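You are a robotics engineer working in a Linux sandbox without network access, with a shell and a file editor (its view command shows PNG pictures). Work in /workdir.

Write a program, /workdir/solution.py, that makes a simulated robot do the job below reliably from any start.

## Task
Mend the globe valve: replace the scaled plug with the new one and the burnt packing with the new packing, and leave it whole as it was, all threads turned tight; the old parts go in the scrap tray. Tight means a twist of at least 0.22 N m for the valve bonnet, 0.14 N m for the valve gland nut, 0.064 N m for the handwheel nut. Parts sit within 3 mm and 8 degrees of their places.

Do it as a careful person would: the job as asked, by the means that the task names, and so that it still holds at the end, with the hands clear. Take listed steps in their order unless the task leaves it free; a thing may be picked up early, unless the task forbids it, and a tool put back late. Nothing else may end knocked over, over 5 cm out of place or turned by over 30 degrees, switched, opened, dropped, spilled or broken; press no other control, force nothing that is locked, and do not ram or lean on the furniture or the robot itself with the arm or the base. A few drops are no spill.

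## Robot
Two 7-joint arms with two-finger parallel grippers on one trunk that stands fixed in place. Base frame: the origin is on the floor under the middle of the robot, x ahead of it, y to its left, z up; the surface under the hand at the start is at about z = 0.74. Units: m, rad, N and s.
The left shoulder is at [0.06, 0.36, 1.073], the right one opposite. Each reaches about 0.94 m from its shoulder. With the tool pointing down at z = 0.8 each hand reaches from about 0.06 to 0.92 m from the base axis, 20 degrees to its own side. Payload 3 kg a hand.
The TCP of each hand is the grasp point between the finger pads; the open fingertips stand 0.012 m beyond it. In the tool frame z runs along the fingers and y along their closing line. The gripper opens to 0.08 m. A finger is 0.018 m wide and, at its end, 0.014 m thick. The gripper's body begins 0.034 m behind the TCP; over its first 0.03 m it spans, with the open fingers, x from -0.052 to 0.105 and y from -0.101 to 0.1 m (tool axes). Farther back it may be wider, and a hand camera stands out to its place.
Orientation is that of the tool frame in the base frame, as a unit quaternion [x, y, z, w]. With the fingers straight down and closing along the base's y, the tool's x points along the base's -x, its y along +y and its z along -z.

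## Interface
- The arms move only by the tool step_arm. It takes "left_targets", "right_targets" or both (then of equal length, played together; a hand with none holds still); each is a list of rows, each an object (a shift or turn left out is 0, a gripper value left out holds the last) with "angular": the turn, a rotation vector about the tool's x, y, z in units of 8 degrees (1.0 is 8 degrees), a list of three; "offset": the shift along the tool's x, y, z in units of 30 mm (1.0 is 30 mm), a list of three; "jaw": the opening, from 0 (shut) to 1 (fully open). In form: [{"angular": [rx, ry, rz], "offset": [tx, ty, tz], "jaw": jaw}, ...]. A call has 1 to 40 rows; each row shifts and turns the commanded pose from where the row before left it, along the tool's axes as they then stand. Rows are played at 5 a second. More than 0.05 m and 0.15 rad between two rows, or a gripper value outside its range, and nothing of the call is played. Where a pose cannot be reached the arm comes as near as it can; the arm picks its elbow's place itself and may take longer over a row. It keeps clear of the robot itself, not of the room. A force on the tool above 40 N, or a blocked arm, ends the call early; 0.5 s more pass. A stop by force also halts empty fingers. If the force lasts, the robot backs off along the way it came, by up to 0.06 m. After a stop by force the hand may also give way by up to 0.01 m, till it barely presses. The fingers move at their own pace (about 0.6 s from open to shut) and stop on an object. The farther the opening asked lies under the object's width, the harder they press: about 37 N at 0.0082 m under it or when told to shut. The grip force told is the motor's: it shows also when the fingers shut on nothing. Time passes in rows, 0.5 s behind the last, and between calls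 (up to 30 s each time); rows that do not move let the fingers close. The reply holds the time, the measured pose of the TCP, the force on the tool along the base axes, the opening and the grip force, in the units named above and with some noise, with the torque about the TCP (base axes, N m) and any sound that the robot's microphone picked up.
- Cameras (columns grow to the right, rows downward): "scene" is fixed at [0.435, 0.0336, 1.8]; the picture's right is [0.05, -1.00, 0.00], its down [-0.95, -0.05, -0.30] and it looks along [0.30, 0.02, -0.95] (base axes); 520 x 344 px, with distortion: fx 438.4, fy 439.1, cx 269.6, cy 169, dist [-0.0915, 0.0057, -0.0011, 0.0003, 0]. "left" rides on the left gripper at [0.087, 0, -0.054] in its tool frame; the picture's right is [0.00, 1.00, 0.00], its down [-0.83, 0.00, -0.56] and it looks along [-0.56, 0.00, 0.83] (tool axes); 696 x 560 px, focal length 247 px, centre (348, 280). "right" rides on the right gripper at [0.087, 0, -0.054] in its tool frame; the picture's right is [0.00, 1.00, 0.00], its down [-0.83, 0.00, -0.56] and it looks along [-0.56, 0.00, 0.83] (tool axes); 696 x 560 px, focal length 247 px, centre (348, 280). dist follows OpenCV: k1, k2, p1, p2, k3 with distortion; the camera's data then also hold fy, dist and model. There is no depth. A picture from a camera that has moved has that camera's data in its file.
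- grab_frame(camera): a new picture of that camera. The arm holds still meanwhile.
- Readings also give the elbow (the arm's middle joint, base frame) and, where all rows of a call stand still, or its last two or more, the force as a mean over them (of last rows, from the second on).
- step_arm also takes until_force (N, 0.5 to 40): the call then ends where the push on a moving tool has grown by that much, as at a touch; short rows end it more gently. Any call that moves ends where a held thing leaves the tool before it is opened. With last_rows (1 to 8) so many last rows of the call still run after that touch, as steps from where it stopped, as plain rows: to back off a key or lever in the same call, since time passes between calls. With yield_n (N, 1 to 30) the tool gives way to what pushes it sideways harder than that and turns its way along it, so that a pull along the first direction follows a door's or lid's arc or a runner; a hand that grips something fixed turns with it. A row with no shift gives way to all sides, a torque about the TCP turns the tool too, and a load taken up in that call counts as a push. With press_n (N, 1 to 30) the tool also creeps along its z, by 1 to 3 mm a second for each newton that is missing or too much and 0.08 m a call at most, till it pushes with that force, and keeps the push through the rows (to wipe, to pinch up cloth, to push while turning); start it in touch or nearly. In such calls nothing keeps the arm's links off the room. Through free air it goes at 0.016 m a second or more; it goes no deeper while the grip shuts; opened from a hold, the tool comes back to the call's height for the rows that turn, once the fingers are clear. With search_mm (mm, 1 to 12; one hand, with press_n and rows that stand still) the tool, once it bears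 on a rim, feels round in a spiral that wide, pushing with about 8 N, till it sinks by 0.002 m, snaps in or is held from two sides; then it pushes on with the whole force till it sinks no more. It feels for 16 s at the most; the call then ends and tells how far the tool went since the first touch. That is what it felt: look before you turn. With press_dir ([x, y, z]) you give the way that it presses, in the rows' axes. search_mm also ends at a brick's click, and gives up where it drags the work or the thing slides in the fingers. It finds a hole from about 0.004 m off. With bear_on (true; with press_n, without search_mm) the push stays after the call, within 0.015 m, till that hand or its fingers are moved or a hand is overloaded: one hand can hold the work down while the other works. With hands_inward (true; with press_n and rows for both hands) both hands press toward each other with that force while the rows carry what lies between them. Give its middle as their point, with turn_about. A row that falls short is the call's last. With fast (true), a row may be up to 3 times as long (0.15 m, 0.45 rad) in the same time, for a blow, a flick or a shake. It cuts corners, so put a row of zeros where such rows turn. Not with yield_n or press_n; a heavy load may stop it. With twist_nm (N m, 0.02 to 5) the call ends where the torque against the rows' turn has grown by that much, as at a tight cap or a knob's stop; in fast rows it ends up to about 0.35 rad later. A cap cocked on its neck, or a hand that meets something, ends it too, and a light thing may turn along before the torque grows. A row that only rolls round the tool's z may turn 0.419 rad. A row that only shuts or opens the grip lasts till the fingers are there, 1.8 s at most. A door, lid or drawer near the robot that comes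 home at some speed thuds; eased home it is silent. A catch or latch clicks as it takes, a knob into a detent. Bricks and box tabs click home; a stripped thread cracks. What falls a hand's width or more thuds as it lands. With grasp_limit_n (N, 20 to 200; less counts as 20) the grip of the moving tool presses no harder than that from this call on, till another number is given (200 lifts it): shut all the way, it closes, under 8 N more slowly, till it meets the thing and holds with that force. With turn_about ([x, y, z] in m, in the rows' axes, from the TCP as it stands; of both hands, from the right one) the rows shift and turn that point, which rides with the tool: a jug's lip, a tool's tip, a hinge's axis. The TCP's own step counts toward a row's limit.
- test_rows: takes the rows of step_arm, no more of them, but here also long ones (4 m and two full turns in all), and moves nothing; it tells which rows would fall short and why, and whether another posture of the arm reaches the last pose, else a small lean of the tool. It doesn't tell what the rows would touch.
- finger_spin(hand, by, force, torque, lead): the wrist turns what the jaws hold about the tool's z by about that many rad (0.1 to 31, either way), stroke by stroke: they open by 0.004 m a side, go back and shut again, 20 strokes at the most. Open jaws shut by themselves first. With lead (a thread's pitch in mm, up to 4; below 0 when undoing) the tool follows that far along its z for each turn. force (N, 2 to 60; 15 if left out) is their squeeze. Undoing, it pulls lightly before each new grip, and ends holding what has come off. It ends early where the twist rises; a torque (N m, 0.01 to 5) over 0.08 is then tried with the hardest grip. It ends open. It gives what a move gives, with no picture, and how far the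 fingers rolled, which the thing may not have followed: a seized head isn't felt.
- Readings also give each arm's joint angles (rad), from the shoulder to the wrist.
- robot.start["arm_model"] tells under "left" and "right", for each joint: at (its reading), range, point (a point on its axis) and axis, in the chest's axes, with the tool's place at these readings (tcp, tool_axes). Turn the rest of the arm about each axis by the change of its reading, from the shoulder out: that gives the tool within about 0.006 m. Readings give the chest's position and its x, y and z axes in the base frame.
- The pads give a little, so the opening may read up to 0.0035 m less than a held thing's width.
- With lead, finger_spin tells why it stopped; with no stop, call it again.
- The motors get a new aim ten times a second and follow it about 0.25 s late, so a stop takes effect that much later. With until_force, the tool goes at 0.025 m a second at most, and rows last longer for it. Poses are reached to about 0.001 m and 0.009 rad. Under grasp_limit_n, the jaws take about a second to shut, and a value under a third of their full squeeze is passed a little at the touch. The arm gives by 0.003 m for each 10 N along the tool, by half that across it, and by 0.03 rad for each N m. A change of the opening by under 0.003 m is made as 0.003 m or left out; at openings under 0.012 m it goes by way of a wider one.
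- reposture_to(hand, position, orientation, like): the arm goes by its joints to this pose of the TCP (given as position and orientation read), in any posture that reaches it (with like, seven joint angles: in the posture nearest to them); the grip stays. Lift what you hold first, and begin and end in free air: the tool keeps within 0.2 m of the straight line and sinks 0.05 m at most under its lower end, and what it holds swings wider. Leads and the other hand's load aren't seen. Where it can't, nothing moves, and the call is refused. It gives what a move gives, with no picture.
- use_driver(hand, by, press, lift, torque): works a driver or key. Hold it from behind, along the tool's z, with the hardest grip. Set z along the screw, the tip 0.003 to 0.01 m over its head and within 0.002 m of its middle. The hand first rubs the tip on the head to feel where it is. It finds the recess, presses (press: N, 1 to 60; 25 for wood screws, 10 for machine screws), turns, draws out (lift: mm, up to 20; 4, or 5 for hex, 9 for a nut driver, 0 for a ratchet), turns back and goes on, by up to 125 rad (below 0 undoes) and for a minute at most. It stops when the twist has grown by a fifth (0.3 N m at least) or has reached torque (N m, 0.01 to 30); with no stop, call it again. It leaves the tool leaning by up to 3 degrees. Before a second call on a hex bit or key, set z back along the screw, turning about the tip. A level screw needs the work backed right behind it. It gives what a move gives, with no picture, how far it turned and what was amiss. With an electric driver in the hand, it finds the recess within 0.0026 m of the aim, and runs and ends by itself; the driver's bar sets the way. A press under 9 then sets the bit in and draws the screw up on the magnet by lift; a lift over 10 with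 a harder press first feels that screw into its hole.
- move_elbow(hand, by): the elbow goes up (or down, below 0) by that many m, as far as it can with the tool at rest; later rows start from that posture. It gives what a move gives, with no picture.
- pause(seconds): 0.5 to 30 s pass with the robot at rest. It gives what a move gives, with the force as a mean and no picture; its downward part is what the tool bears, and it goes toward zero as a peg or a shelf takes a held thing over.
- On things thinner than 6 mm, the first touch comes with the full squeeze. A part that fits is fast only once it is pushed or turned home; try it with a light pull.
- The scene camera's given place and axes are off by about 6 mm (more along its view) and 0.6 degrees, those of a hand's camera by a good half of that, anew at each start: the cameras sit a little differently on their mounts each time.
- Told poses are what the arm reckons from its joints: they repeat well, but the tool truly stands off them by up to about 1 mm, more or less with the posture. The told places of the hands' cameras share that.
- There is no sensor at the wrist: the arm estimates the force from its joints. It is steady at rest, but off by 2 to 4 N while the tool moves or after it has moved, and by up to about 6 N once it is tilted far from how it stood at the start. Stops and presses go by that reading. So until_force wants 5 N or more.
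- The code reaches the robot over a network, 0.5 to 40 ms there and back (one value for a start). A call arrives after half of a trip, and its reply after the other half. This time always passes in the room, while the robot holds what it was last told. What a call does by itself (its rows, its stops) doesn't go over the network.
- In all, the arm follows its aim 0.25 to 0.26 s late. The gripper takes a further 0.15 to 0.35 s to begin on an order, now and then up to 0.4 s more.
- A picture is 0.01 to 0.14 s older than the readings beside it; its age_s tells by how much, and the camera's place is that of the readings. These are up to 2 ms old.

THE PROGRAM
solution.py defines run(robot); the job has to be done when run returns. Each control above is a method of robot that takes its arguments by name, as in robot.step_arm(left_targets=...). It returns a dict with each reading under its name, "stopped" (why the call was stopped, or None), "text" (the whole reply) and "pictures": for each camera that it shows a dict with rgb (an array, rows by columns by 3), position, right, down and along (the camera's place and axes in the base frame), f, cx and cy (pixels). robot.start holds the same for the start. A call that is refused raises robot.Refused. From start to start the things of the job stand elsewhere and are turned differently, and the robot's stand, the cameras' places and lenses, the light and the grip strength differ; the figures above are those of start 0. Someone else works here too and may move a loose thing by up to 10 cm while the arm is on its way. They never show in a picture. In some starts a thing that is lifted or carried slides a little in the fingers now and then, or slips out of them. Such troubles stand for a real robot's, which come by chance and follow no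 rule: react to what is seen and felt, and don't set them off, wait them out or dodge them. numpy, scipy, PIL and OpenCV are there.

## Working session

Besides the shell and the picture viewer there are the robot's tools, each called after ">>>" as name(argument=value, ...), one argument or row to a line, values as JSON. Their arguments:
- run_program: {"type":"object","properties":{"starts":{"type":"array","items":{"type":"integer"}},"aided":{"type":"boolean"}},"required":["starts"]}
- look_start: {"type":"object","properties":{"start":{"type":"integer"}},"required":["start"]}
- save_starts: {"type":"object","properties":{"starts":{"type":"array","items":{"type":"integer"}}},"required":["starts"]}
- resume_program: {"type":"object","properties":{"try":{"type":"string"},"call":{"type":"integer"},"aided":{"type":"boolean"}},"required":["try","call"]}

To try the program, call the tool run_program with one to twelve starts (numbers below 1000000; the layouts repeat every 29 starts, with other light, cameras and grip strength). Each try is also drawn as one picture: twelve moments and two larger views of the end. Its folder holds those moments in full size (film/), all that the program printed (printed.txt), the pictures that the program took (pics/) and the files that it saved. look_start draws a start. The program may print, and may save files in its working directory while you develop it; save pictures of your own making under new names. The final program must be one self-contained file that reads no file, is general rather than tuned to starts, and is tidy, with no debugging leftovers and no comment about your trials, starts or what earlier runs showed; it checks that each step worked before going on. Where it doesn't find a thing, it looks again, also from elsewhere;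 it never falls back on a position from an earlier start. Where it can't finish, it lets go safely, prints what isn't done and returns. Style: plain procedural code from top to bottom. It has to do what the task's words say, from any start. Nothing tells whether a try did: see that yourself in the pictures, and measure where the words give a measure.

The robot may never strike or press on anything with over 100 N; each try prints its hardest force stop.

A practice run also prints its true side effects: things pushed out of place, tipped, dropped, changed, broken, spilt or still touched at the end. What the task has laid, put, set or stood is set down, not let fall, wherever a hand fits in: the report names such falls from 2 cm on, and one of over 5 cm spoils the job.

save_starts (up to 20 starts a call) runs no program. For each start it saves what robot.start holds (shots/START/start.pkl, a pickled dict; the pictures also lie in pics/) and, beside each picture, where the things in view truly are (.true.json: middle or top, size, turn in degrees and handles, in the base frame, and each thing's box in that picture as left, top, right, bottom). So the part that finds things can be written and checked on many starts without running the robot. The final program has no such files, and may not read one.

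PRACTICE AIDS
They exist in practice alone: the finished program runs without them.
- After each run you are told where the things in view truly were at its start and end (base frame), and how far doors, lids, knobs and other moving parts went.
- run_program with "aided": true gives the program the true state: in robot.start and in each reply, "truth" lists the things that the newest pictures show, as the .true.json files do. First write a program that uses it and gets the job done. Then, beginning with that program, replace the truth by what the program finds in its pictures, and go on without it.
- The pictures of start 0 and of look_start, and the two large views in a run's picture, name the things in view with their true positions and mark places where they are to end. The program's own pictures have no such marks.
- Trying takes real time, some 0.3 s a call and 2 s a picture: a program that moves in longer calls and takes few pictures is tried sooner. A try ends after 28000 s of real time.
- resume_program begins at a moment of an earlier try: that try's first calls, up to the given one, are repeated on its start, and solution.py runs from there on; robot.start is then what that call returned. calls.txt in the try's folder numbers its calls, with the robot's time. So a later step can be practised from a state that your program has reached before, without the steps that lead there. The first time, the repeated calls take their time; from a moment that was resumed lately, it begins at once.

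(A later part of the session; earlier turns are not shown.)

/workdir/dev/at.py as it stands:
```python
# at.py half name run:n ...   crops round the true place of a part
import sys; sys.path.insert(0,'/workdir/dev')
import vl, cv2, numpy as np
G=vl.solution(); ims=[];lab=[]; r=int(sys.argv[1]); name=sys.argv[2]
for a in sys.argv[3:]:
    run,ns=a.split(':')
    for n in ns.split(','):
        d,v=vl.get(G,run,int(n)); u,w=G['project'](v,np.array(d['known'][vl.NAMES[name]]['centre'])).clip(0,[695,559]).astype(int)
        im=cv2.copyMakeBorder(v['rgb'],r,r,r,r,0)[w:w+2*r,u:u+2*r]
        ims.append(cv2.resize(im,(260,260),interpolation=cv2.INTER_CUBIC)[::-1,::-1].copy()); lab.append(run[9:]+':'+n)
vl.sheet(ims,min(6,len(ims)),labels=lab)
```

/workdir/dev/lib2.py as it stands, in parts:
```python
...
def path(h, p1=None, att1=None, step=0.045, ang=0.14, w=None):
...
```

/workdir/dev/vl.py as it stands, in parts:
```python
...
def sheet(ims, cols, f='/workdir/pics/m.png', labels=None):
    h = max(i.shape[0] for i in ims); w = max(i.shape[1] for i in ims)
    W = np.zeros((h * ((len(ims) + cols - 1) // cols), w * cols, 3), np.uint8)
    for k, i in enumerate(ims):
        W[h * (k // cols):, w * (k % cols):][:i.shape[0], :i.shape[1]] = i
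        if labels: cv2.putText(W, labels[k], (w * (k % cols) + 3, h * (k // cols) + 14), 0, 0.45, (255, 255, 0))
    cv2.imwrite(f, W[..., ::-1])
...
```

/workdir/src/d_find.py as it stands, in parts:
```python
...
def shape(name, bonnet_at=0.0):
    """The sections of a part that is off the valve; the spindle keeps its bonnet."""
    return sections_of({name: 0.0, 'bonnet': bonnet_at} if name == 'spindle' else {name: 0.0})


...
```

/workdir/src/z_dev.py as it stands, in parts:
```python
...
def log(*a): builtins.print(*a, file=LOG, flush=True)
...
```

```bash
cd /workdir; cat > dev/br.sh <<'E'
# br.sh run from to : brief log
sed -n "$2,$3p" /workdir/runs/$1/log.txt | grep -v "step n=\|repo n=\|release_wheel\|make_safe\|< Setback" | sed 's/!! Setback while trying to [^:]*:/!!/; s/\(\.[0-9][0-9]\)[0-9]\{5,\}/\1/g; s/^ *//' | awk '/pic (left|right)/{printf "%s ", $1; next} {print}' | cut -c1-${4:-170}
E
for a in "038_start33 611 700" "038_start36 595 660" "038_start23 506 700"; do echo == $a; sh dev/br.sh $a; done
```

```text
== 038_start33 611 700
@DROP gland
| heard: thud
!! the gland slipped in the fingers.
> search gland t=721
> search_table gland t=721
#543 @L gland True [0.78, 0.79] err=[ 1.6 -1.3 -0.4] tilt=90/90 0.74
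> fetch gland t=728
> pick_up left gland -0.28 0.24 t=728
#549 @L gland True [0.79, 0.8] err=[-0.3 -0.9 -0.4] tilt=90/90 0.74
> set_down left t=740
#555 @g gland [ 0.6 16.   3.4] err=[ 0.2  0.3 -0.6] tilt=90/90
@G gland [ 0.6 16.   2.9] 90.0 err=[ 0.1  0.4 -0.1] tilt=90/90
| stopped in row 11 (left hand): touch
#565 @L gland True [0.77, 0.77] err=[-1.3 -0.8 -0.4] tilt=90/90 0.74
> pick_up right gland 0.04 0.38 t=759
#578 @L gland True [0.79, 0.91] err=[-0.   0.1 -0.4] tilt=90/90 0.74
!! the gland has moved.
> fetch gland t=765
> pick_up right gland 3.18 0.24 t=765
#585 @L gland True [0.81, 0.82] err=[-0.7 -0.2 -0.4] tilt=90/90 0.74
!! the gland has moved.
> fetch gland t=772
> pick_up right gland 0.04 0.38 t=772
#595 @L gland True [0.8, 0.91] err=[-0.2 -0.  -0.4] tilt=90/90 0.74
!! the gland has moved.
> fetch gland t=783
> pick_up right gland 3.18 0.24 t=783
#602 @L gland True [0.82, 0.83] err=[-1.3 -0.1 -0.4] tilt=90/90 0.74
!! the gland has moved.
== 038_start36 595 660
| stopped in row 16 (right hand): touch
> search_on_valve follower t=692
#545 @V 0.58 [ 0.6353 -0.0186] [0.3 0.4]
@H follower 0.0 None 0.0
=== step 15 tighten the gland nut and, through it, the bonnet call=545 t=696
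> fetch gland t=696
> pick_up right gland 3.64 0.24 t=696
#551 @L gland True [0.76, 0.9] err=[-0.5  0.1 -0.4] tilt=90/90 0.74
!! the gland has moved.
> fetch gland t=703
> pick_up right gland 0.51 0.24 t=703
#558 @L gland True [0.82, 0.83] err=[ 1.5  1.5 -0.4] tilt=90/90 0.74
!! the gland has moved.
> fetch gland t=710
> pick_up right gland 3.64 0.24 t=710
#568 @L gland True [0.76, 0.89] err=[-0.8  0.3 -0.4] tilt=90/90 0.74
!! the gland has moved.
> fetch gland t=720
> pick_up right gland 0.50 0.24 t=720
#578 @L gland True [0.81, 0.82] err=[ 1.3  1.4 -0.4] tilt=90/90 0.74
!! the gland has moved.
> fetch gland t=730
> pick_up right gland 3.64 0.24 t=730
== 038_start23 506 700
@DROP follower
| heard: thud
!! the follower slipped in the fingers.
> search follower t=622
> search_table follower t=622
#466 @L follower False [0.39, 0.43]
#474 #478 #482 #486 #493 #497 @P follower [(0.45, 0.537, -0.16, 90), (0.43, 0.609, 0.366, 90), (0.38, 0.56, 0.25, 90), (0.37, 0.278, 0.113, 90)]
#502 @L follower False [0.43, 0.45]
#511 @L follower True [0.51, 0.54] err=[167.4 517.3  -0.5] tilt=90/90 0.74
#517 @L follower False [0.19, 0.22]
#523 @L follower False [0.36, 0.38]
> fetch follower t=673
> pick_up left follower -1.68 0.31 t=673
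#530 @L follower False [0.18, 0.23]
!! the follower is not where it was.
> search follower t=682
> search_table follower t=682
#536 @L follower False [0.47, 0.48]
#544 #548 #552 #556 #563 #567 @P follower [(0.46, 0.538, -0.165, 90), (0.4, 0.278, 0.115, 90), (0.39, 0.56, 0.25, 90), (0.35, 0.715, -0.137, 90)]
#572 @L follower False [0.4, 0.4]
#581 @L follower False [0.33, 0.34]
#587 @L follower False [0.25, 0.26]
#596 @L follower False [0.25, 0.25]
#604 #608 #612 #616 #623 #627 @P follower [(0.43, 0.538, -0.163, 90), (0.42, 0.562, 0.269, 90), (0.39, 0.721, -0.137, 90), (0.39, 0.646, 0.365, 90)]
#632 @L follower False [0.4, 0.41]
#641 @L follower False [0.16, 0.17]
#650 @L follower False [0.33, 0.49]
#659 @L follower True [0.51, 0.54] err=[197.3 514.6  -0.5] tilt=90/90 0.74
> fetch follower t=800
> pick_up left follower -1.68 0.31 t=800
#666 @L follower False [0.16, 0.18]
!! the follower is not where it was.
> search follower t=808
> search_table follower t=808
#672 @L follower False [0.51, 0.52]
#677 #681 #688 #692 #699 #703 @P follower [(0.48, 0.538, -0.163, 90), (0.45, 0.609, 0.366, 90), (0.4, 0.562, 0.267, 90), (0.39, 0.28, 0.115, 90)]
```

```bash
cd /workdir; python dev/t13.py gland 038_start33:543,549,565,578,585,595 038_start36:551,558 | cut -c1-170; cp pics/m.png pics/m1.png; python dev/t13.py follower 038_start23:466,502,536,572,632,672 | cut -c1-170;  python dev/at.py 24 follower 038_start23:466,502,536,572,632,672; python - <<'E'
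import cv2,numpy as np
a=cv2.imread('/workdir/pics/m1.png'); b=cv2.imread('/workdir/pics/m.png'); w=min(a.shape[1],b.shape[1])
cv2.imwrite('/workdir/pics/m.png',np.vstack([a[:,:w],b[:,:w]]))
E
```

```text
038_start33 543 0.79 [(0.79, 89, 253), (0.78, 90, 74), (0.53, 90, 163), (0.51, 179, 0)] true 90 163.0 [ 1.61 -1.26 -0.4 ]
038_start33 549 0.8 [(0.8, 90, 253), (0.79, 89, 73), (0.75, 89, 250), (0.65, 90, 71)] true 90 163.0 [-0.29 -0.95 -0.4 ]
038_start33 565 0.78 [(0.78, 90, 182), (0.77, 90, 182), (0.77, 90, 2), (0.7, 89, 2)] true 90 92.0 [-1.31 -0.86 -0.4 ]
038_start33 578 0.91 [(0.91, 89, 2), (0.79, 90, 182), (0.56, 90, 12), (0.51, 179, 359)] true 90 92.0 [-0.04  0.08 -0.4 ]
038_start33 585 0.82 [(0.82, 90, 182), (0.81, 89, 182), (0.77, 89, 2), (0.55, 179, 359)] true 90 92.0 [-0.73 -0.23 -0.4 ]
038_start33 595 0.91 [(0.91, 89, 2), (0.8, 90, 182), (0.57, 90, 12), (0.51, 180, 0)] true 90 92.0 [-0.19 -0.02 -0.4 ]
038_start36 551 0.9 [(0.9, 89, 209), (0.76, 90, 29), (0.54, 90, 198), (0.43, 180, 0)] true 90 -61.0 [-0.5   0.11 -0.4 ]
038_start36 558 0.83 [(0.83, 90, 28), (0.82, 90, 28), (0.81, 89, 208), (0.55, 180, 0)] true 90 -61.0 [ 1.5   1.48 -0.4 ]
038_start23 466 0.0 [(0.42, 89, 61), (0.4, 89, 18), (0.39, 89, 33), (0.39, 89, 32), (0.39, 89, 19)] true 90 108.0 0.0
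038_start23 502 0.0 [(0.45, 89, 61), (0.43, 89, 56), (0.35, 89, 28), (0.35, 89, 6), (0.34, 89, 28)] true 90 108.0 0.0
038_start23 536 0.0 [(0.0, 90, 29), (0.0, 90, 14), (0.0, 90, 0), (0.0, 0, 0)] true 90 108.0 0.0
038_start23 572 0.0 [(0.4, 89, 26), (0.4, 89, 26), (0.36, 0, 359), (0.36, 0, 359), (0.34, 89, 13)] true 90 108.0 0.0
038_start23 632 0.0 [(0.41, 89, 28), (0.4, 89, 60), (0.38, 89, 53), (0.38, 89, 19), (0.37, 0, 0)] true 90 108.0 0.0
038_start23 672 0.0 [(0.0, 90, 29), (0.0, 90, 14), (0.0, 90, 0), (0.0, 0, 0)] true 90 108.0 0.0
```

View /workdir/pics/m.png

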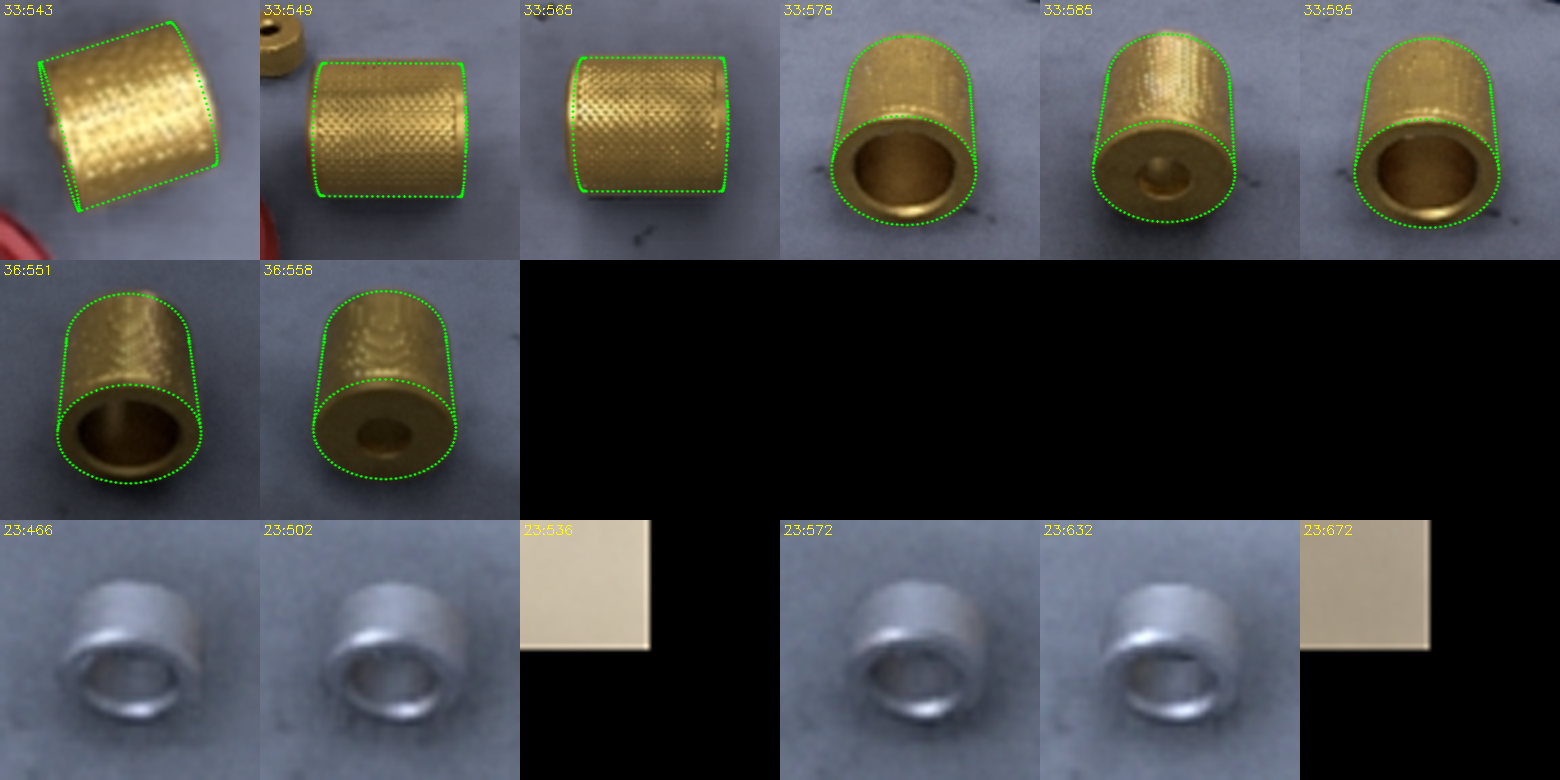

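```bash
cd /workdir; grep -c "stopped in row.*held thing left" runs/038_*/log.txt | paste -s; for a in "038_start22 462 640" "038_start26 375 500" "038_start27 331 392" "038_start30 204 240" "038_start32 558 590" ; do echo == $a; sh dev/br.sh $a 150; done
```

```text
runs/038_start22/log.txt:0	runs/038_start23/log.txt:0	runs/038_start26/log.txt:4	runs/038_start27/log.txt:0	runs/038_start28/log.txt:0	runs/038_start30/log.txt:1	runs/038_start31/log.txt:0	runs/038_start32/log.txt:0	runs/038_start33/log.txt:0	runs/038_start34/log.txt:1	runs/038_start35/log.txt:0	runs/038_start36/log.txt:0
== 038_start22 462 640
@DROP new packing
| heard: thud
!! the new packing slipped in the fingers.
> search new packing t=559
> search_on_valve new packing t=559
#420 @V 0.59 [ 0.634  -0.0703] [-1.  -0.3]
@H new packing None None None
#424 @V 0.62 [ 0.634  -0.0703] [-1.  -0.3]
@H new packing None None None
> search_table new packing t=565
#428 @L new packing False [0.27, 0.29]
#435 #442 #449 #453 #460 #464 @P new packing [(0.42, 0.231, -0.102, 90), (0.32, 0.72, 0.078, 90), (0.29, 0.54, 0.202, 90), (0.24, 0.539, 0.145, 90)]
#469 @L new packing True [0.27, 0.42] err=[-480.7  -19.6  -11.4] tilt=90/90 0.749
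#481 @L new packing False [0.18, 0.24]
#487 @L new packing True [0.26, 0.49] err=[-69.6 264.8 -11.4] tilt=90/90 0.749
#493 @L new packing False [0.1, 0.13]
> fetch new packing t=626
> pick_up left new packing 1.51 -0.83 t=626
#500 @L new packing False [0.32, 0.33]
!! the new packing is not where it was.
> search new packing t=634
> search_table new packing t=634
#506 @L new packing False [0.18, 0.2]
#511 #515 #519 #523 #530 #534 @P new packing [(0.39, 0.229, -0.106, 90), (0.31, 0.54, 0.202, 90), (0.28, 0.54, 0.112, 90), (0.26, 0.539, 0.143, 90)]
#539 @L new packing True [0.23, 0.55] err=[-480.9  -28.6  -11.4] tilt=90/90 0.749
> fetch new packing t=664
> pick_up right new packing 0.01 0.24 t=664
#549 @L new packing True [0.22, 0.48] err=[-483.6  105.2  -20.4] tilt=90/90 0.74
!! the new packing has moved.
> fetch new packing t=675
#557 test left hand would fall short: row 3, 4 (row 3: the arm would meet the robot's body; short by 0.093 m and 0.157 rad; no clear posture reaches t
#558 test left hand would fall short: row 3, 4 (row 3: joint 2, 4 at its end (1 is at the shoulder); short by 0.142 m and 0.244 rad; no clear posture 
#559 test left hand would fall short: row 10 (row 10: the arm would meet the robot's body; short by 0.004 m and 0.0 rad; no clear posture reaches the 
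#560 test left hand would fall short: row 10 (row 10: the arm would meet the robot's body; short by 0.004 m and 0.0 rad; no clear posture reaches the 
#561 test right hand would fall short: row 8 (row 8: the arm would meet the robot's body; short by 0.004 m and 0.0 rad; no clear posture reaches the l
#562 test right hand would fall short: row 8 (row 8: the arm would meet the robot's body; short by 0.004 m and 0.0 rad; no clear posture reaches the l
#563 test left hand would fall short: row 4 (row 4: the arm would meet the robot's body; short by 0.004 m and 0.0 rad; no clear posture reaches the la
#564 test left hand would fall short: row 7 (row 7: the arm would meet the robot's body; short by 0.004 m and 0.0 rad; no clear posture reaches the la
#565 test left hand would fall short: row 10 (row 10: the arm would meet the robot's body; short by 0.004 m and 0.0 rad; no clear posture reaches the 
#566 test left hand would fall short: row 4 (row 4: joint 2, 4 at its end (1 is at the shoulder); short by 0.14 m and 0.0 rad; no clear posture reache
#567 test left hand would fall short: row 7 (row 7: the arm would meet the robot's body; short by 0.004 m and 0.0 rad; no clear posture reaches the la
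#568 test left hand would fall short: row 4 (row 4: the arm would meet the robot's body; short by 0.004 m and 0.0 rad; no clear posture reaches the la
#569 test left hand would fall short: row 7 (row 7: the arm would meet the robot's body; short by 0.004 m and 0.0 rad; no clear posture reaches the la
#570 test left hand would fall short: row 10 (row 10: joint 2, 4 at its end (1 is at the shoulder); short by 0.14 m and 0.0 rad; no clear posture reac
#571 test left hand would fall short: row 10 (row 10: the arm would meet the robot's body; short by 0.004 m and 0.0 rad; no clear posture reaches the 
#572 test left hand would fall short: row 7, 8, 9, 10 (row 7: joint 2, 4 at its end (1 is at the shoulder); short by 0.02 m and 0.175 rad; no clear po
#573 test left hand would fall short: row 4 (row 4: the arm would meet the robot's body; short by 0.004 m and 0.0 rad; no clear posture reaches the la
#574 test left hand would fall short: row 7 (row 7: the arm would meet the robot's body; short by 0.004 m and 0.0 rad; no clear posture reaches the la
#575 test right hand would fall short: row 5 (row 5: the arm would meet the robot's body; short by 0.004 m and 0.0 rad; no clear posture reaches the l
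#576 test right hand would fall short: row 8 (row 8: the arm would meet the robot's body; short by 0.004 m and 0.0 rad; no clear posture reaches the l
#577 test right hand would fall short: row 11 (row 11: the arm would meet the robot's body; short by 0.004 m and 0.0 rad; no clear posture reaches the
#578 test right hand would fall short: row 5 (row 5: the arm would meet the robot's body; short by 0.004 m and 0.0 rad; no clear posture reaches the l
#579 test right hand would fall short: row 5 (row 5: the arm would meet the robot's body; short by 0.004 m and 0.0 rad; no clear posture reaches the l
#580 test right hand would fall short: row 8 (row 8: the arm would meet the robot's body; short by 0.004 m and 0.0 rad; no clear posture reaches the l
#581 test right hand would fall short: row 8 (row 8: the arm would meet the robot's body; short by 0.004 m and 0.0 rad; no clear posture reaches the l
#582 test right hand would fall short: row 11 (row 11: the arm would meet the robot's body; short by 0.004 m and 0.0 rad; no clear posture reaches the
#583 test right hand would fall short: row 5 (row 5: the arm would meet the robot's body; short by 0.004 m and 0.0 rad; no clear posture reaches the l
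#584 test right hand would fall short: row 11 (row 11: the arm would meet the robot's body; short by 0.004 m and 0.0 rad; no clear posture reaches the
#585 test right hand would fall short: row 11 (row 11: the arm would meet the robot's body; short by 0.004 m and 0.0 rad; no clear posture reaches the
#586 test right hand would fall short: row 5 (row 5: the arm would meet the robot's body; short by 0.004 m and 0.0 rad; no clear posture reaches the l
#587 test left hand would fall short: row 7 (row 7: joint 4 at its end (1 is at the shoulder); short by 0.179 m and 0.0 rad; no clear posture reaches 
#588 test left hand would fall short: row 6, 7, 8, 9, 10 (row 6: joint 2, 4 at its end (1 is at the shoulder); short by 0.049 m and 0.436 rad; no clea
#589 test left hand would fall short: row 10 (row 10: the arm would meet the robot's body; short by 0.004 m and 0.0 rad; no clear posture reaches the 
#590 test left hand would fall short: row 7 (row 7: the arm would meet the robot's body; short by 0.004 m and 0.0 rad; no clear posture reaches the la
#591 test left hand would fall short: row 4 (row 4: the arm would meet the robot's body; short by 0.004 m and 0.0 rad; no clear posture reaches the la
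#592 test right hand would fall short: row 8 (row 8: the arm would meet the robot's body; short by 0.004 m and 0.0 rad; no clear posture reaches the l
#593 test right hand would fall short: row 11 (row 11: the arm would meet the robot's body; short by 0.004 m and 0.0 rad; no clear posture reaches the
#594 test right hand would fall short: row 8 (row 8: the arm would meet the robot's body; short by 0.004 m and 0.0 rad; no clear posture reaches the l
#595 test right hand would fall short: row 11 (row 11: the arm would meet the robot's body; short by 0.004 m and 0.0 rad; no clear posture reaches the
#596 test right hand would fall short: row 5 (row 5: the arm would meet the robot's body; short by 0.004 m and 0.0 rad; no clear posture reaches the l
!! there is no way to take hold of the new packing.
> search new packing t=680
> search_table new packing t=680
| left hand out of reach, approached as far as the arm can: row 2 (row 2: the arm would meet the robot's body; short by 0.046 m and 0.0 rad)
!! the left arm did not get through: out of reach.
== 038_start26 375 500
@DROP spindle
| stopped in row 3 (right hand): touch
!! the spindle slipped in the fingers.
> search spindle t=522
> search_on_valve spindle t=522
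#387 @V 0.57 [ 0.6346 -0.0701] [-0.4 -0.1]
@H spindle 0.5 None 0.5
> lift_off right spindle t=525
#391 @V 0.55 [ 0.6339 -0.07  ] [-1.1 -0. ]
> draw_off right t=533
| stopped in row 4 (right hand): touch
> search_on_valve spindle t=538
#402 @V 0.61 [ 0.6339 -0.07  ] [-1.1 -0. ]
@H spindle 1.0 None 1.0
> unscrew_bonnet t=541
#406 @V 0.6 [ 0.634  -0.0701] [-1.  -0.1]
> unscrew right bonnet -1.07 0.64 t=549
| stopped in row 7 (right hand): the held thing left the tool; the commanded pose is now the measured one
!! the right arm did not get through: stopped in row 7 (right hand): the held thing left the tool; the commanded pose is now the measured one.
> lift_off right spindle t=566
#429 @Y 0.56 14 14.0
!! the valve is not where it was.
> lift_off right spindle t=575
#434 @V 0.58 [ 0.6546 -0.0599] [-0.4  0.1]
> draw_off right t=582
| stopped in row 4 (right hand): touch
> search_on_valve spindle t=586
#445 @V 0.58 [ 0.6546 -0.0599] [-0.4  0.1]
@H spindle 0.5 None 0.5
> unscrew_bonnet t=589
#449 @V 0.57 [ 0.6544 -0.0599] [-0.6  0.1]
> unscrew right bonnet -0.87 0.64 t=598
| stopped in row 4 (right hand): touch
!! the spindle is caught on the valve.
> lift_off right spindle t=610
#470 @V 0.61 [ 0.6548 -0.0601] [-0.2 -0.1]
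== 038_start27 331 392
@DROP old packing
| heard: thud
!! the old packing slipped in the fingers.
> search old packing t=468
> search_table old packing t=468
#344 @L old packing True [0.65, 0.66] err=[-0.7  0.5 -0.4] tilt=90/90 0.74
> fetch old packing t=474
> pick_up right old packing 0.77 0.38 t=474
#351 @L old packing True [0.63, 0.63] err=[-0.8  0.4 -0.4] tilt=90/90 0.74
| stopped in row 4 (right hand): touch
!! something is in the way of the fingers at the old packing.
> fetch old packing t=485
> pick_up right old packing 0.74 0.38 t=485
#360 @L old packing True [0.62, 0.62] err=[-0.5  0.6 -0.4] tilt=90/90 0.74
| stopped in row 1 (right hand): the force on the tool passed its limit at 40 N (the readings are from after the stop); the commanded pose is now the 
!! the right arm did not get through: stopped in row 1 (right hand): the force on the tool passed its limit at 40 N (the readings are from after the s
> fetch old packing t=492
> pick_up right old packing 0.71 0.38 t=492
#368 @L old packing True [0.64, 0.64] err=[-0.3  0.8 -0.4] tilt=90/90 0.74
| stopped in row 3 (right hand): touch
!! something is in the way of the fingers at the old packing.
> fetch old packing t=499
> pick_up right old packing 0.69 0.38 t=499
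== 038_start30 204 240
@DROP gland
!! the gland slipped in the fingers.
> search gland t=266
> search_table gland t=266
#205 @L gland False [0.0, 0.0]
#212 #216 #220 #224 #234 #238 @P gland [(0.18, 0.686, -0.251, 90), (0.18, 0.75, 0.145, 90), (0.13, 0.608, -0.297, 90), (0.13, 0.667, -0.324, 90)]
#243 @L gland False [0.15, 0.16]
== 038_start32 558 590
@DROP new packing
| heard: thud
!! the new packing slipped in the fingers.
> search new packing t=762
> search_table new packing t=762
#551 @L new packing True [0.35, 0.67] err=[-0.8  0.5  0.5] tilt=0/0 0.74
> fetch new packing t=767
!! there is no way to take hold of the new packing.
> search new packing t=769
> search_table new packing t=769
#557 @L new packing True [0.3, 0.7] err=[-1.7  0.5  0.5] tilt=0/0 0.74
> fetch new packing t=772
!! there is no way to take hold of the new packing.
```

```bash
cd /workdir; sed -n 345,445p runs/038_start26/log.txt | cut -c1-175 | grep -v "^ *> release\|^ *< Set"
```

```text
  #355 [489] r step n=3 {'until_force': 8} p=[ 0.6349 -0.0698  0.8833] yaw=27 t=0 d=[ 0.4  0.1 -0.2] F=[0.6, 0.3, 1.7] Mz=0.05 w=0.0305 q3=-0.1 q7=-0.0
  #356 [490] r step n=1  p=[ 0.635  -0.0698  0.8833] yaw=27 t=0 d=[ 0.5  0.1 -0.2] F=[0.7, -0.1, 2.3] Mz=0.04 w=0.0165 q3=-0.1 q7=-0.0
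 > draw_off right t=490
   #357 [493] r step n=12 {'until_force': 14} p=[ 0.6347 -0.0699  0.9404] yaw=27 t=0 d=[ 0.2 -0.  -0.6] F=[0.8, -1.2, -0.2] Mz=0.01 w=0.0165 q3=-0.1 q7=-0.0
 #359 [496] r step n=6  p=[ 0.5721 -0.3193  0.9696] yaw=5 t=0 d=[ 1.3  0.2 -0.4] F=[0.4, 0.1, -0.1] Mz=-0.03 w=0.0165 q3=-0.3 q7=-0.0
 #361 pic right
@T True (array([ 0.6007, -0.3172,  0.74  ]), np.float64(1.2566370614359172)) [0.602, -0.317, 0.751]
> set_down right t=497
@g old packing [ 0.5  0.  17.3] err=[ 0.  -0.1  0.5] tilt=0/0
@G old packing [ 0.5  0.  17.8] -0.0 err=[ 0.  -0.1 -0. ] tilt=0/0
  #364 [499] r step n=1  p=[ 0.6073 -0.3001  0.9693] yaw=6 t=0 d=[-0.1 -2.  -0.7] F=[1.9, -0.4, -0.4] Mz=0.03 w=0.0165 q3=-0.2 q7=-0.0
  #365 [501] r step n=5  p=[ 0.608  -0.2974  0.7802] yaw=6 t=0 d=[0.6 0.7 0.4] F=[0.0, 0.6, -0.1] Mz=0.08 w=0.0165 q3=-0.2 q7=-0.1
  #366 [504] r step n=13 {'until_force': 6} p=[ 0.608  -0.2974  0.7615] yaw=6 t=0 d=[0.6 0.7 7.7] F=[1.4, -0.6, 1.4] Mz=0.13 w=0.0165 q3=-0.2 q7=-0.2
       | stopped in row 12 (right hand): touch
  #367 [506] r step n=1  p=[ 0.6079 -0.2974  0.7601] yaw=6 t=0 d=[ 0.5  0.7 -1.4] F=[1.7, -0.5, 1.1] Mz=0.08 w=0.0305 q3=-0.2 q7=-0.2
  #368 [507] r step n=1  p=[ 0.6075 -0.2978  0.8103] yaw=6 t=0 d=[ 0.1  0.3 -1.2] F=[-1.1, 0.4, 1.2] Mz=-0.03 w=0.0305 q3=-0.2 q7=-0.1
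  #370 pic right
@L old packing True [0.88] err=[-0.7  0.6  0.5] tilt=0/0 0.744
=== step 9 lift out the bonnet and the spindle call=370 t=508
> lift_off right spindle t=508
  #371 [509] r step n=3  p=[ 0.608  -0.2988  0.9692] yaw=6 t=0 d=[ 0.6 -0.7 -0.8] F=[-0.2, 0.0, -0.2] Mz=-0.09 w=0.0305 q3=-0.3 q7=-0.0
  #373 [510] r step n=4  p=[ 0.635  -0.0705  0.9696] yaw=27 t=0 d=[ 0.5 -0.6 -0.4] F=[0.5, 1.3, 0.8] Mz=0.05 w=0.0235 q3=-0.1 q7=-0.0
  #374 [511] r step n=1  p=[ 0.6343 -0.0694  0.945 ] yaw=27 t=0 d=[-0.2  0.5 -0.5] F=[0.7, 1.6, 2.0] Mz=-0.03 w=0.0235 q3=-0.1 q7=-0.0
  #376 pic right
@V 0.59 [ 0.6346 -0.0701] [-0.4 -0.1]
  #377 [513] r step n=1  p=[ 0.6344 -0.0701  0.9005] yaw=27 t=0 d=[-0.2  0.  -0.5] F=[-0.9, -0.8, -1.5] Mz=0.03 w=0.0235 q3=-0.1 q7=-0.0
  #378 [514] r step n=3 {'until_force': 8} p=[ 0.6345 -0.07    0.8883] yaw=27 t=0 d=[-0.1  0.1 -0.7] F=[-1.8, -0.2, 1.0] Mz=0.09 w=0.0235 q3=-0.1 q7=-0.0
  #379 [515] r step n=1  p=[ 0.6345 -0.07    0.8884] yaw=27 t=0 d=[-0.1  0.1 -0.6] F=[-1.7, -0.1, 1.3] Mz=0.11 w=0.0099 q3=-0.1 q7=-0.0
 > draw_off right t=515
@DROP spindle
   #380 [519] r step n=13 {'until_force': 14} p=[ 0.635  -0.0698  0.9265] yaw=27 t=0 d=[ 0.4  0.3 -9.5] F=[-1.0, -0.5, -1.0] Mz=-0.18 w=0.0033 q3=-0.1 q7=-0.0
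   #381 [520] r step n=13 {'until_force': 6} p=[ 0.6354 -0.0697  0.9256] yaw=27 t=0 d=[ 0.4  0.1 36.6] F=[-0.6, 0.5, -0.2] Mz=-0.01 w=0.0033 q3=-0.1 q7=-0.0
        | stopped in row 3 (right hand): touch
   #382 [521] r step n=1  p=[ 0.6354 -0.0697  0.9257] yaw=27 t=0 d=[0.4 0.1 0.1] F=[-0.6, 0.6, -0.3] Mz=-0.01 w=0.0243 q3=-0.1 q7=-0.0
!! Setback while trying to lift out the bonnet and the spindle: the spindle slipped in the fingers.
> make_safe t=521
  #383 [522] r step n=1  p=[ 0.6342 -0.0703  0.9704] yaw=27 t=0 d=[-0.8 -0.5  0.4] F=[-0.6, 0.3, -0.2] Mz=0.06 w=0.0243 q3=-0.1 q7=-0.0
> search spindle t=522
 > search_on_valve spindle t=522
   #384 [523] r step n=1  p=[ 0.6345 -0.0698  0.9461] yaw=27 t=0 d=[-0.5  0.   0.6] F=[0.4, 2.9, -0.4] Mz=0.03 w=0.0243 q3=-0.1 q7=-0.0
   #385 [524] r step n=1  p=[ 0.6342 -0.0699  0.9457] yaw=27 t=0 d=[-0.4  0.2  0.2] F=[0.5, 2.4, 0.1] Mz=0.04 w=0.08 q3=-0.1 q7=-0.0
   #387 pic right
@V 0.57 [ 0.6346 -0.0701] [-0.4 -0.1]
@H spindle 0.5 None 0.5
> lift_off right spindle t=525
  #388 [526] r step n=1  p=[ 0.6339 -0.07    0.9464] yaw=27 t=0 d=[-0.7  0.1  0.4] F=[0.2, 2.9, 0.1] Mz=0.05 w=0.08 q3=-0.1 q7=-0.0
  #389 [528] r step n=1  p=[ 0.634  -0.07    0.9463] yaw=27 t=0 d=[-0.6  0.1  0.3] F=[-0.3, 1.2, 0.3] Mz=0.06 w=0.0235 q3=-0.1 q7=-0.0
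  #391 pic right
@V 0.55 [ 0.6339 -0.07  ] [-1.1 -0. ]
  #392 [530] r step n=1  p=[ 0.6341 -0.0705  0.9015] yaw=27 t=0 d=[ 0.2 -0.5  0. ] F=[-1.1, -1.4, -0.1] Mz=-0.12 w=0.0235 q3=-0.1 q7=-0.0
  #393 [532] r step n=3 {'until_force': 8} p=[ 0.6339 -0.0699  0.8895] yaw=27 t=0 d=[0.  0.1 0. ] F=[0.2, -1.1, 1.2] Mz=0.13 w=0.0235 q3=-0.1 q7=-0.0
  #394 [533] r step n=1  p=[ 0.634  -0.0702  0.8895] yaw=27 t=0 d=[ 0.1 -0.2  0. ] F=[0.7, -1.1, 1.2] Mz=0.09 w=0.0099 q3=-0.1 q7=-0.0
 > draw_off right t=533
   #395 [534] r step n=10 {'until_force': 14} p=[ 0.6337 -0.0699  0.8973] yaw=27 t=0 d=[ -0.2   0.1 -38.7] F=[-0.6, 0.4, 0.9] Mz=0.03 w=0.0099 q3=-0.1 q7=-0.0
        | stopped in row 4 (right hand): touch
   #396 [535] r step n=2  p=[ 0.6337 -0.07    0.8972] yaw=27 t=0 d=[-0.2  0.  -0.1] F=[-0.6, 1.2, 0.3] Mz=0.06 w=0.0099 q3=-0.1 q7=-0.0
   #397 [537] r step n=3 {'until_force': 6} p=[ 0.6343 -0.0702  0.8894] yaw=27 t=0 d=[ 0.4 -0.2 -0.1] F=[0.4, 1.9, 2.0] Mz=0.14 w=0.0099 q3=-0.1 q7=-0.0
   #398 [538] r step n=1  p=[ 0.6344 -0.0702  0.8894] yaw=27 t=0 d=[ 0.5 -0.2 -0.1] F=[0.5, 2.0, 2.5] Mz=0.12 w=0.0239 q3=-0.1 q7=-0.0
> search_on_valve spindle t=538
  #399 [538] r step n=1  p=[ 0.634  -0.0706  0.9453] yaw=27 t=0 d=[ 0.1 -0.6 -0.2] F=[-0.2, -1.0, -0.1] Mz=0.02 w=0.0239 q3=-0.1 q7=-0.0
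  #400 [540] r step n=1  p=[ 0.6335 -0.0707  0.9453] yaw=27 t=0 d=[-0.4 -0.7 -0.2] F=[0.9, 0.0, -0.6] Mz=0.01 w=0.08 q3=-0.1 q7=-0.0
  #402 pic right
@V 0.61 [ 0.6339 -0.07  ] [-1.1 -0. ]
@H spindle 1.0 None 1.0
> unscrew_bonnet t=541
  #403 [542] r step n=1  p=[ 0.6336 -0.0707  0.9453] yaw=27 t=0 d=[-0.3 -0.7 -0.2] F=[0.9, 0.0, -0.6] Mz=0.01 w=0.08 q3=-0.1 q7=-0.0
  #404 [543] r step n=1  p=[ 0.6336 -0.0708  0.9454] yaw=27 t=0 d=[-0.3 -0.8 -0.1] F=[0.6, -0.3, -0.5] Mz=-0.02 w=0.046 q3=-0.1 q7=-0.0
  #406 pic right
@V 0.6 [ 0.634  -0.0701] [-1.  -0.1]
  #409 [546] r step n=6  p=[ 0.6132 -0.0325  0.9705] yaw=118 t=38 d=[-0.4 -0.3  0.5] F=[0.1, 0.8, -2.3] Mz=-0.18 w=0.046 q3=0.0 q7=-1.0
  #410 [547] r step n=2  p=[ 0.6136 -0.0316  0.8692] yaw=118 t=38 d=[-0.   0.6  0.2] F=[-2.5, 0.2, -0.5] Mz=0.19 w=0.046 q3=-0.0 q7=-0.9
  #411 [548] r step n=1  p=[ 0.6267 -0.0563  0.8592] yaw=118 t=38 d=[-0.2  0.6  0.2] F=[-0.1, 0.7, 1.1] Mz=0.06 w=0.046 q3=-0.0 q7=-0.9
  #412 [549] r step n=3 {'until_force': 8} p=[ 0.633  -0.0674  0.8588] yaw=118 t=38 d=[ 0.4  0.1 -0.2] F=[-1.0, 0.2, 1.0] Mz=-0.04 w=0.046 q3=-0.0 q7=-0.9
 > unscrew right bonnet -1.077506829535959 0.6423553476578034 t=549
   #413 [550] r step n=1  p=[ 0.6331 -0.0672  0.8588] yaw=118 t=38 d=[ 0.5  0.3 -0.2] F=[1.9, 1.9, 1.1] Mz=0.03 w=0.0282 q3=-0.0 q7=-0.9
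   #414 [554] r step n=14  p=[ 0.6308 -0.0743  0.8611] yaw=217 t=38 d=[-0.8 -2.4  2.1] F=[-1.8, -3.5, 7.0] Mz=-0.34 w=0.0277 q3=0.2 q7=-1.1
   #415 [555] r step n=4  p=[ 0.6308 -0.0743  0.8611] yaw=217 t=38 d=[-0.8 -2.4 -2.4] F=[-1.3, -2.5, -1.3] Mz=-0.35 w=0.0277 q3=0.2 q7=-1.1
   #416 [556] r step n=1  p=[ 0.6308 -0.0743  0.8611] yaw=217 t=38 d=[-0.8 -2.4  2.1] F=[-2.6, -3.9, 6.4] Mz=-0.38 w=0.0277 q3=0.2 q7=-1.1
   #417 [560] r step n=9  p=[ 0.6331 -0.0673  0.8602] yaw=118 t=38 d=[0.5 0.2 1.2] F=[3.5, 1.5, 1.4] Mz=-0.22 w=0.0278 q3=-0.1 q7=-0.9
   #418 [562] r step n=7  p=[ 0.6292 -0.0721  0.8586] yaw=217 t=38 d=[-2.4 -0.2 -0.4] F=[-2.5, 3.1, -1.5] Mz=-0.21 w=0.0 q3=0.3 q7=-1.1
        | stopped in row 7 (right hand): the held thing left the tool; the commanded pose is now the measured one
  #419 [563] r step n=1  p=[ 0.6294 -0.0713  0.8587] yaw=217 t=38 d=[0.2 0.8 0.1] F=[-0.5, 3.6, -0.5] Mz=-0.27 w=0.0461 q3=0.3 q7=-1.1
  #420 [564] r step n=1  p=[ 0.5969 -0.0953  0.8687] yaw=217 t=38 d=[-0.4  0.8  0.1] F=[-0.1, 2.8, -0.2] Mz=-0.13 w=0.0461 q3=0.4 q7=-1.0
  #421 [566] r step n=4  p=[ 0.597  -0.0966  0.9707] yaw=217 t=0 d=[-0.3 -0.5  0.7] F=[1.3, -0.2, 1.3] Mz=-0.1 w=0.0461 q3=1.4 q7=-2.8
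!! Setback while trying to lift out the bonnet and the spindle: the right arm did not get through: stopped in row 7 (right hand): the held thing left the tool; the commanded p
> make_safe t=566
> lift_off right spindle t=566
  #423 [568] r step n=2  p=[ 0.5971 -0.0961  1.05  ] yaw=217 t=0 d=[-0.2  0.   0. ] F=[-2.0, -0.2, -1.4] Mz=0.02 w=0.0461 q3=1.5 q7=-2.8
  #424 [570] r repo n=0  p=[ 0.5971 -0.0964  1.0504] yaw=217 t=0 d=[-0.2 -0.3  0.4] F=[-1.7, 1.5, 1.4] Mz=-0.06 w=0.0461 q3=0.3 q7=-3.3
  #426 [573] r step n=12  p=[ 0.6344 -0.0701  0.9701] yaw=27 t=0 d=[0.4 0.  0.1] F=[0.7, -0.6, -1.3] Mz=0.02 w=0.0241 q3=-0.1 q7=-0.0
  #427 [574] r step n=1  p=[ 0.635  -0.0702  0.9463] yaw=27 t=0 d=[ 1.  -0.1 -0.2] F=[0.4, 0.7, -1.8] Mz=-0.02 w=0.0241 q3=-0.1 q7=-0.0
  #429 pic right
```

```bash
cd /workdir; cat > dev/full.py <<'E'
# full.py scale run:n,n ...  whole pictures, turned upright
import sys; sys.path.insert(0,'/workdir/dev')
import vl, cv2, numpy as np
ims=[];lab=[]; sc=float(sys.argv[1])
for a in sys.argv[2:]:
    run,ns=a.split(':')
    for n in ns.split(','):
        im=cv2.imread(f'/workdir/runs/{run}/p{int(n):04d}.png')[::-1,::-1,::-1]
        ims.append(cv2.resize(im,None,fx=sc,fy=sc,interpolation=cv2.INTER_AREA)); lab.append(run[9:]+':'+n)
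vl.sheet(ims,min(int(1600/(696*sc)),len(ims)),labels=lab)
E
sh dev/br.sh 038_start34 368 490 150;  sh dev/br.sh 038_start35 500 600 150; python dev/full.py 0.7 038_start22:420,449 038_start27:351 038_start30:205 038_start32:551 038_start34:$(sed -n 368,400p runs/038_start34/log.txt | grep " pic " | head -1 | sed 's/.*#\([0-9]*\).*/\1/')
```

```text
@DROP old plug
!! the old plug slipped in the fingers.
> search old plug t=474
> search_on_valve old plug t=474
#344 @V 0.63 [0.6329 0.03  ] [-1.1 -0. ]
@H old plug None None None
#348 @V 0.77 [0.6335 0.0293] [-0.5 -0.7]
@H old plug None None None
> search_table old plug t=480
#356 @L old plug False [0.16, 0.22]
#361 #365 #369 #373 #380 #384 @P old plug [(0.07, 0.504, -0.032, 98), (0.05, 0.803, -0.163, 98), (0.03, 0.62, -0.246, 80), (0.03, 0.549, -0.175, 80)]
#391 #395 #399 #403 #410 #414 @P old plug [(0.07, 0.513, -0.037, 98), (0.03, 0.661, -0.132, 98), (0.03, 0.555, -0.185, 98), (0.03, 0.559, -0.193, 98)]
!! The old plug is nowhere to be seen.
=== step 11 fit the new plug call=414 t=541
> fetch new plug t=541
> pick_up left new plug 0.04 0.0 t=551
#423 @L new plug True [0.28, 0.71] err=[-0.3 -0.2 -0. ] tilt=0/0 0.749
> lower_onto left 0.048 0.082 -0.52 t=560
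#433 @V 0.61 [0.6331 0.0306] [-0.9  0.6]
@g new plug [-0.7  0.  47.3] err=[-0.4  0.4  0.3] tilt=0/1
@G new plug [-0.7  0.  47.3] -0.1 err=[-0.4  0.4  0.3] tilt=0/1
| stopped in row 3 (left hand): touch
| stopped in row 5 (left hand): touch
| stopped in row 3 (left hand): touch
| stopped in row 4 (left hand): touch
| stopped in row 4 (left hand): touch
| stopped in row 3 (left hand): touch
| stopped in row 5 (left hand): touch
| stopped in row 3 (left hand): touch
| stopped in row 3 (left hand): touch
| stopped in row 5 (left hand): touch
| stopped in row 3 (left hand): touch
| stopped in row 5 (left hand): touch
!! the new plug does not go onto the valve.
> set_down left t=594
#460 
> lower_onto right 0.137 0.1755 0.59 t=618
@DROP follower
| heard: thud
!! the follower slipped in the fingers.
> search follower t=623
> search_on_valve follower t=623
#472 @V 0.56 [0.633  0.0301] [0.  0.1]
@H follower -3.0 None 137.0
> search_on_valve follower t=626
#476 @V 0.57 [0.633  0.0301] [0.  0.1]
@H follower -3.0 None 137.0
=== step 15 tighten the gland nut and, through it, the bonnet call=476 t=629
> fetch gland t=629
> pick_up right gland 0.81 0.0 t=629
#482 @L gland True [0.92] err=[-0.1 -0.6 -0. ] tilt=0/0 0.74
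> lower_onto right 0.1232 0.1755 3.68 t=640
#491 @V 0.55 [0.6329 0.0297] [-0.1 -0.3]
@g gland [ 0.3  0.  32.9] err=[-0.3 -0.3 -0.3] tilt=0/1
@G gland [ 0.3  0.  32.9] 0.2 err=[-0.3 -0.3 -0.3] tilt=0/1
@DROP gland
!! the gland slipped in the fingers.
> search gland t=648
> search_on_valve gland t=648
#497 @V 0.51 [0.6329 0.0297] [-0.1 -0.3]
@H gland 5.0 None 0.0
#501 @V 0.64 [0.6329 0.0295] [-0.1 -0.5]
> tighten right gland 0.33 t=658
#505 [688] r fing n=0 {'by': 7, 'force': 30, 'torque': 0.33, 'lead': 1.3} p=[0.6334 0.0298 0.8943] yaw=79 t=0 d=[ 0.5  0.3 -1.7] F=[0.2, -0.4, 0.5] Mz
| fingers rolled: 6.999
| strokes: 4
#507 [719] r fing n=0 {'by': 7, 'force': 30, 'torque': 0.33, 'lead': 1.3} p=[0.6331 0.0296 0.8835] yaw=38 t=0 d=[-0.3 -0.2 -1.5] F=[-0.2, 0.4, 1.0] Mz
| fingers rolled: 6.999
| strokes: 4
#509 [750] r fing n=0 {'by': 7, 'force': 30, 'torque': 0.33, 'lead': 1.3} p=[0.6333 0.0297 0.8855] yaw=-3 t=0 d=[0.2 0.1 0.5] F=[0.2, 0.1, 0.3] Mz=-0.
| fingers rolled: 6.999
| strokes: 3
#511 [791] r fing n=0 {'by': 7, 'force': 30, 'torque': 0.33, 'lead': 1.3} p=[0.6329 0.0296 0.883 ] yaw=-44 t=1 d=[-0.4 -0.1 -2. ] F=[-0.6, -0.6, 0.1] 
| fingers rolled: 6.999
| strokes: 4
#513 [821] r fing n=0 {'by': 7, 'force': 30, 'torque': 0.33, 'lead': 1.3} p=[0.6325 0.0288 0.8839] yaw=95 t=0 d=[-0.4 -0.8 -1.1] F=[-0.4, -0.4, -0.1] 
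| fingers rolled: 6.999
| strokes: 4
#515 [852] r fing n=0 {'by': 7, 'force': 30, 'torque': 0.33, 'lead': 1.3} p=[0.6331 0.0295 0.8826] yaw=53 t=1 d=[ 0.6  0.7 -2.4] F=[-0.7, 0.4, 0.1] Mz
| fingers rolled: 6.999
| strokes: 4
#517 [883] r fing n=0 {'by': 7, 'force': 30, 'torque': 0.33, 'lead': 1.3} p=[0.6329 0.0296 0.884 ] yaw=11 t=1 d=[-0.2  0.1 -1. ] F=[-0.1, 0.7, 0.2] Mz
| fingers rolled: 6.999
| strokes: 4
!! the gland does not get tight.
```

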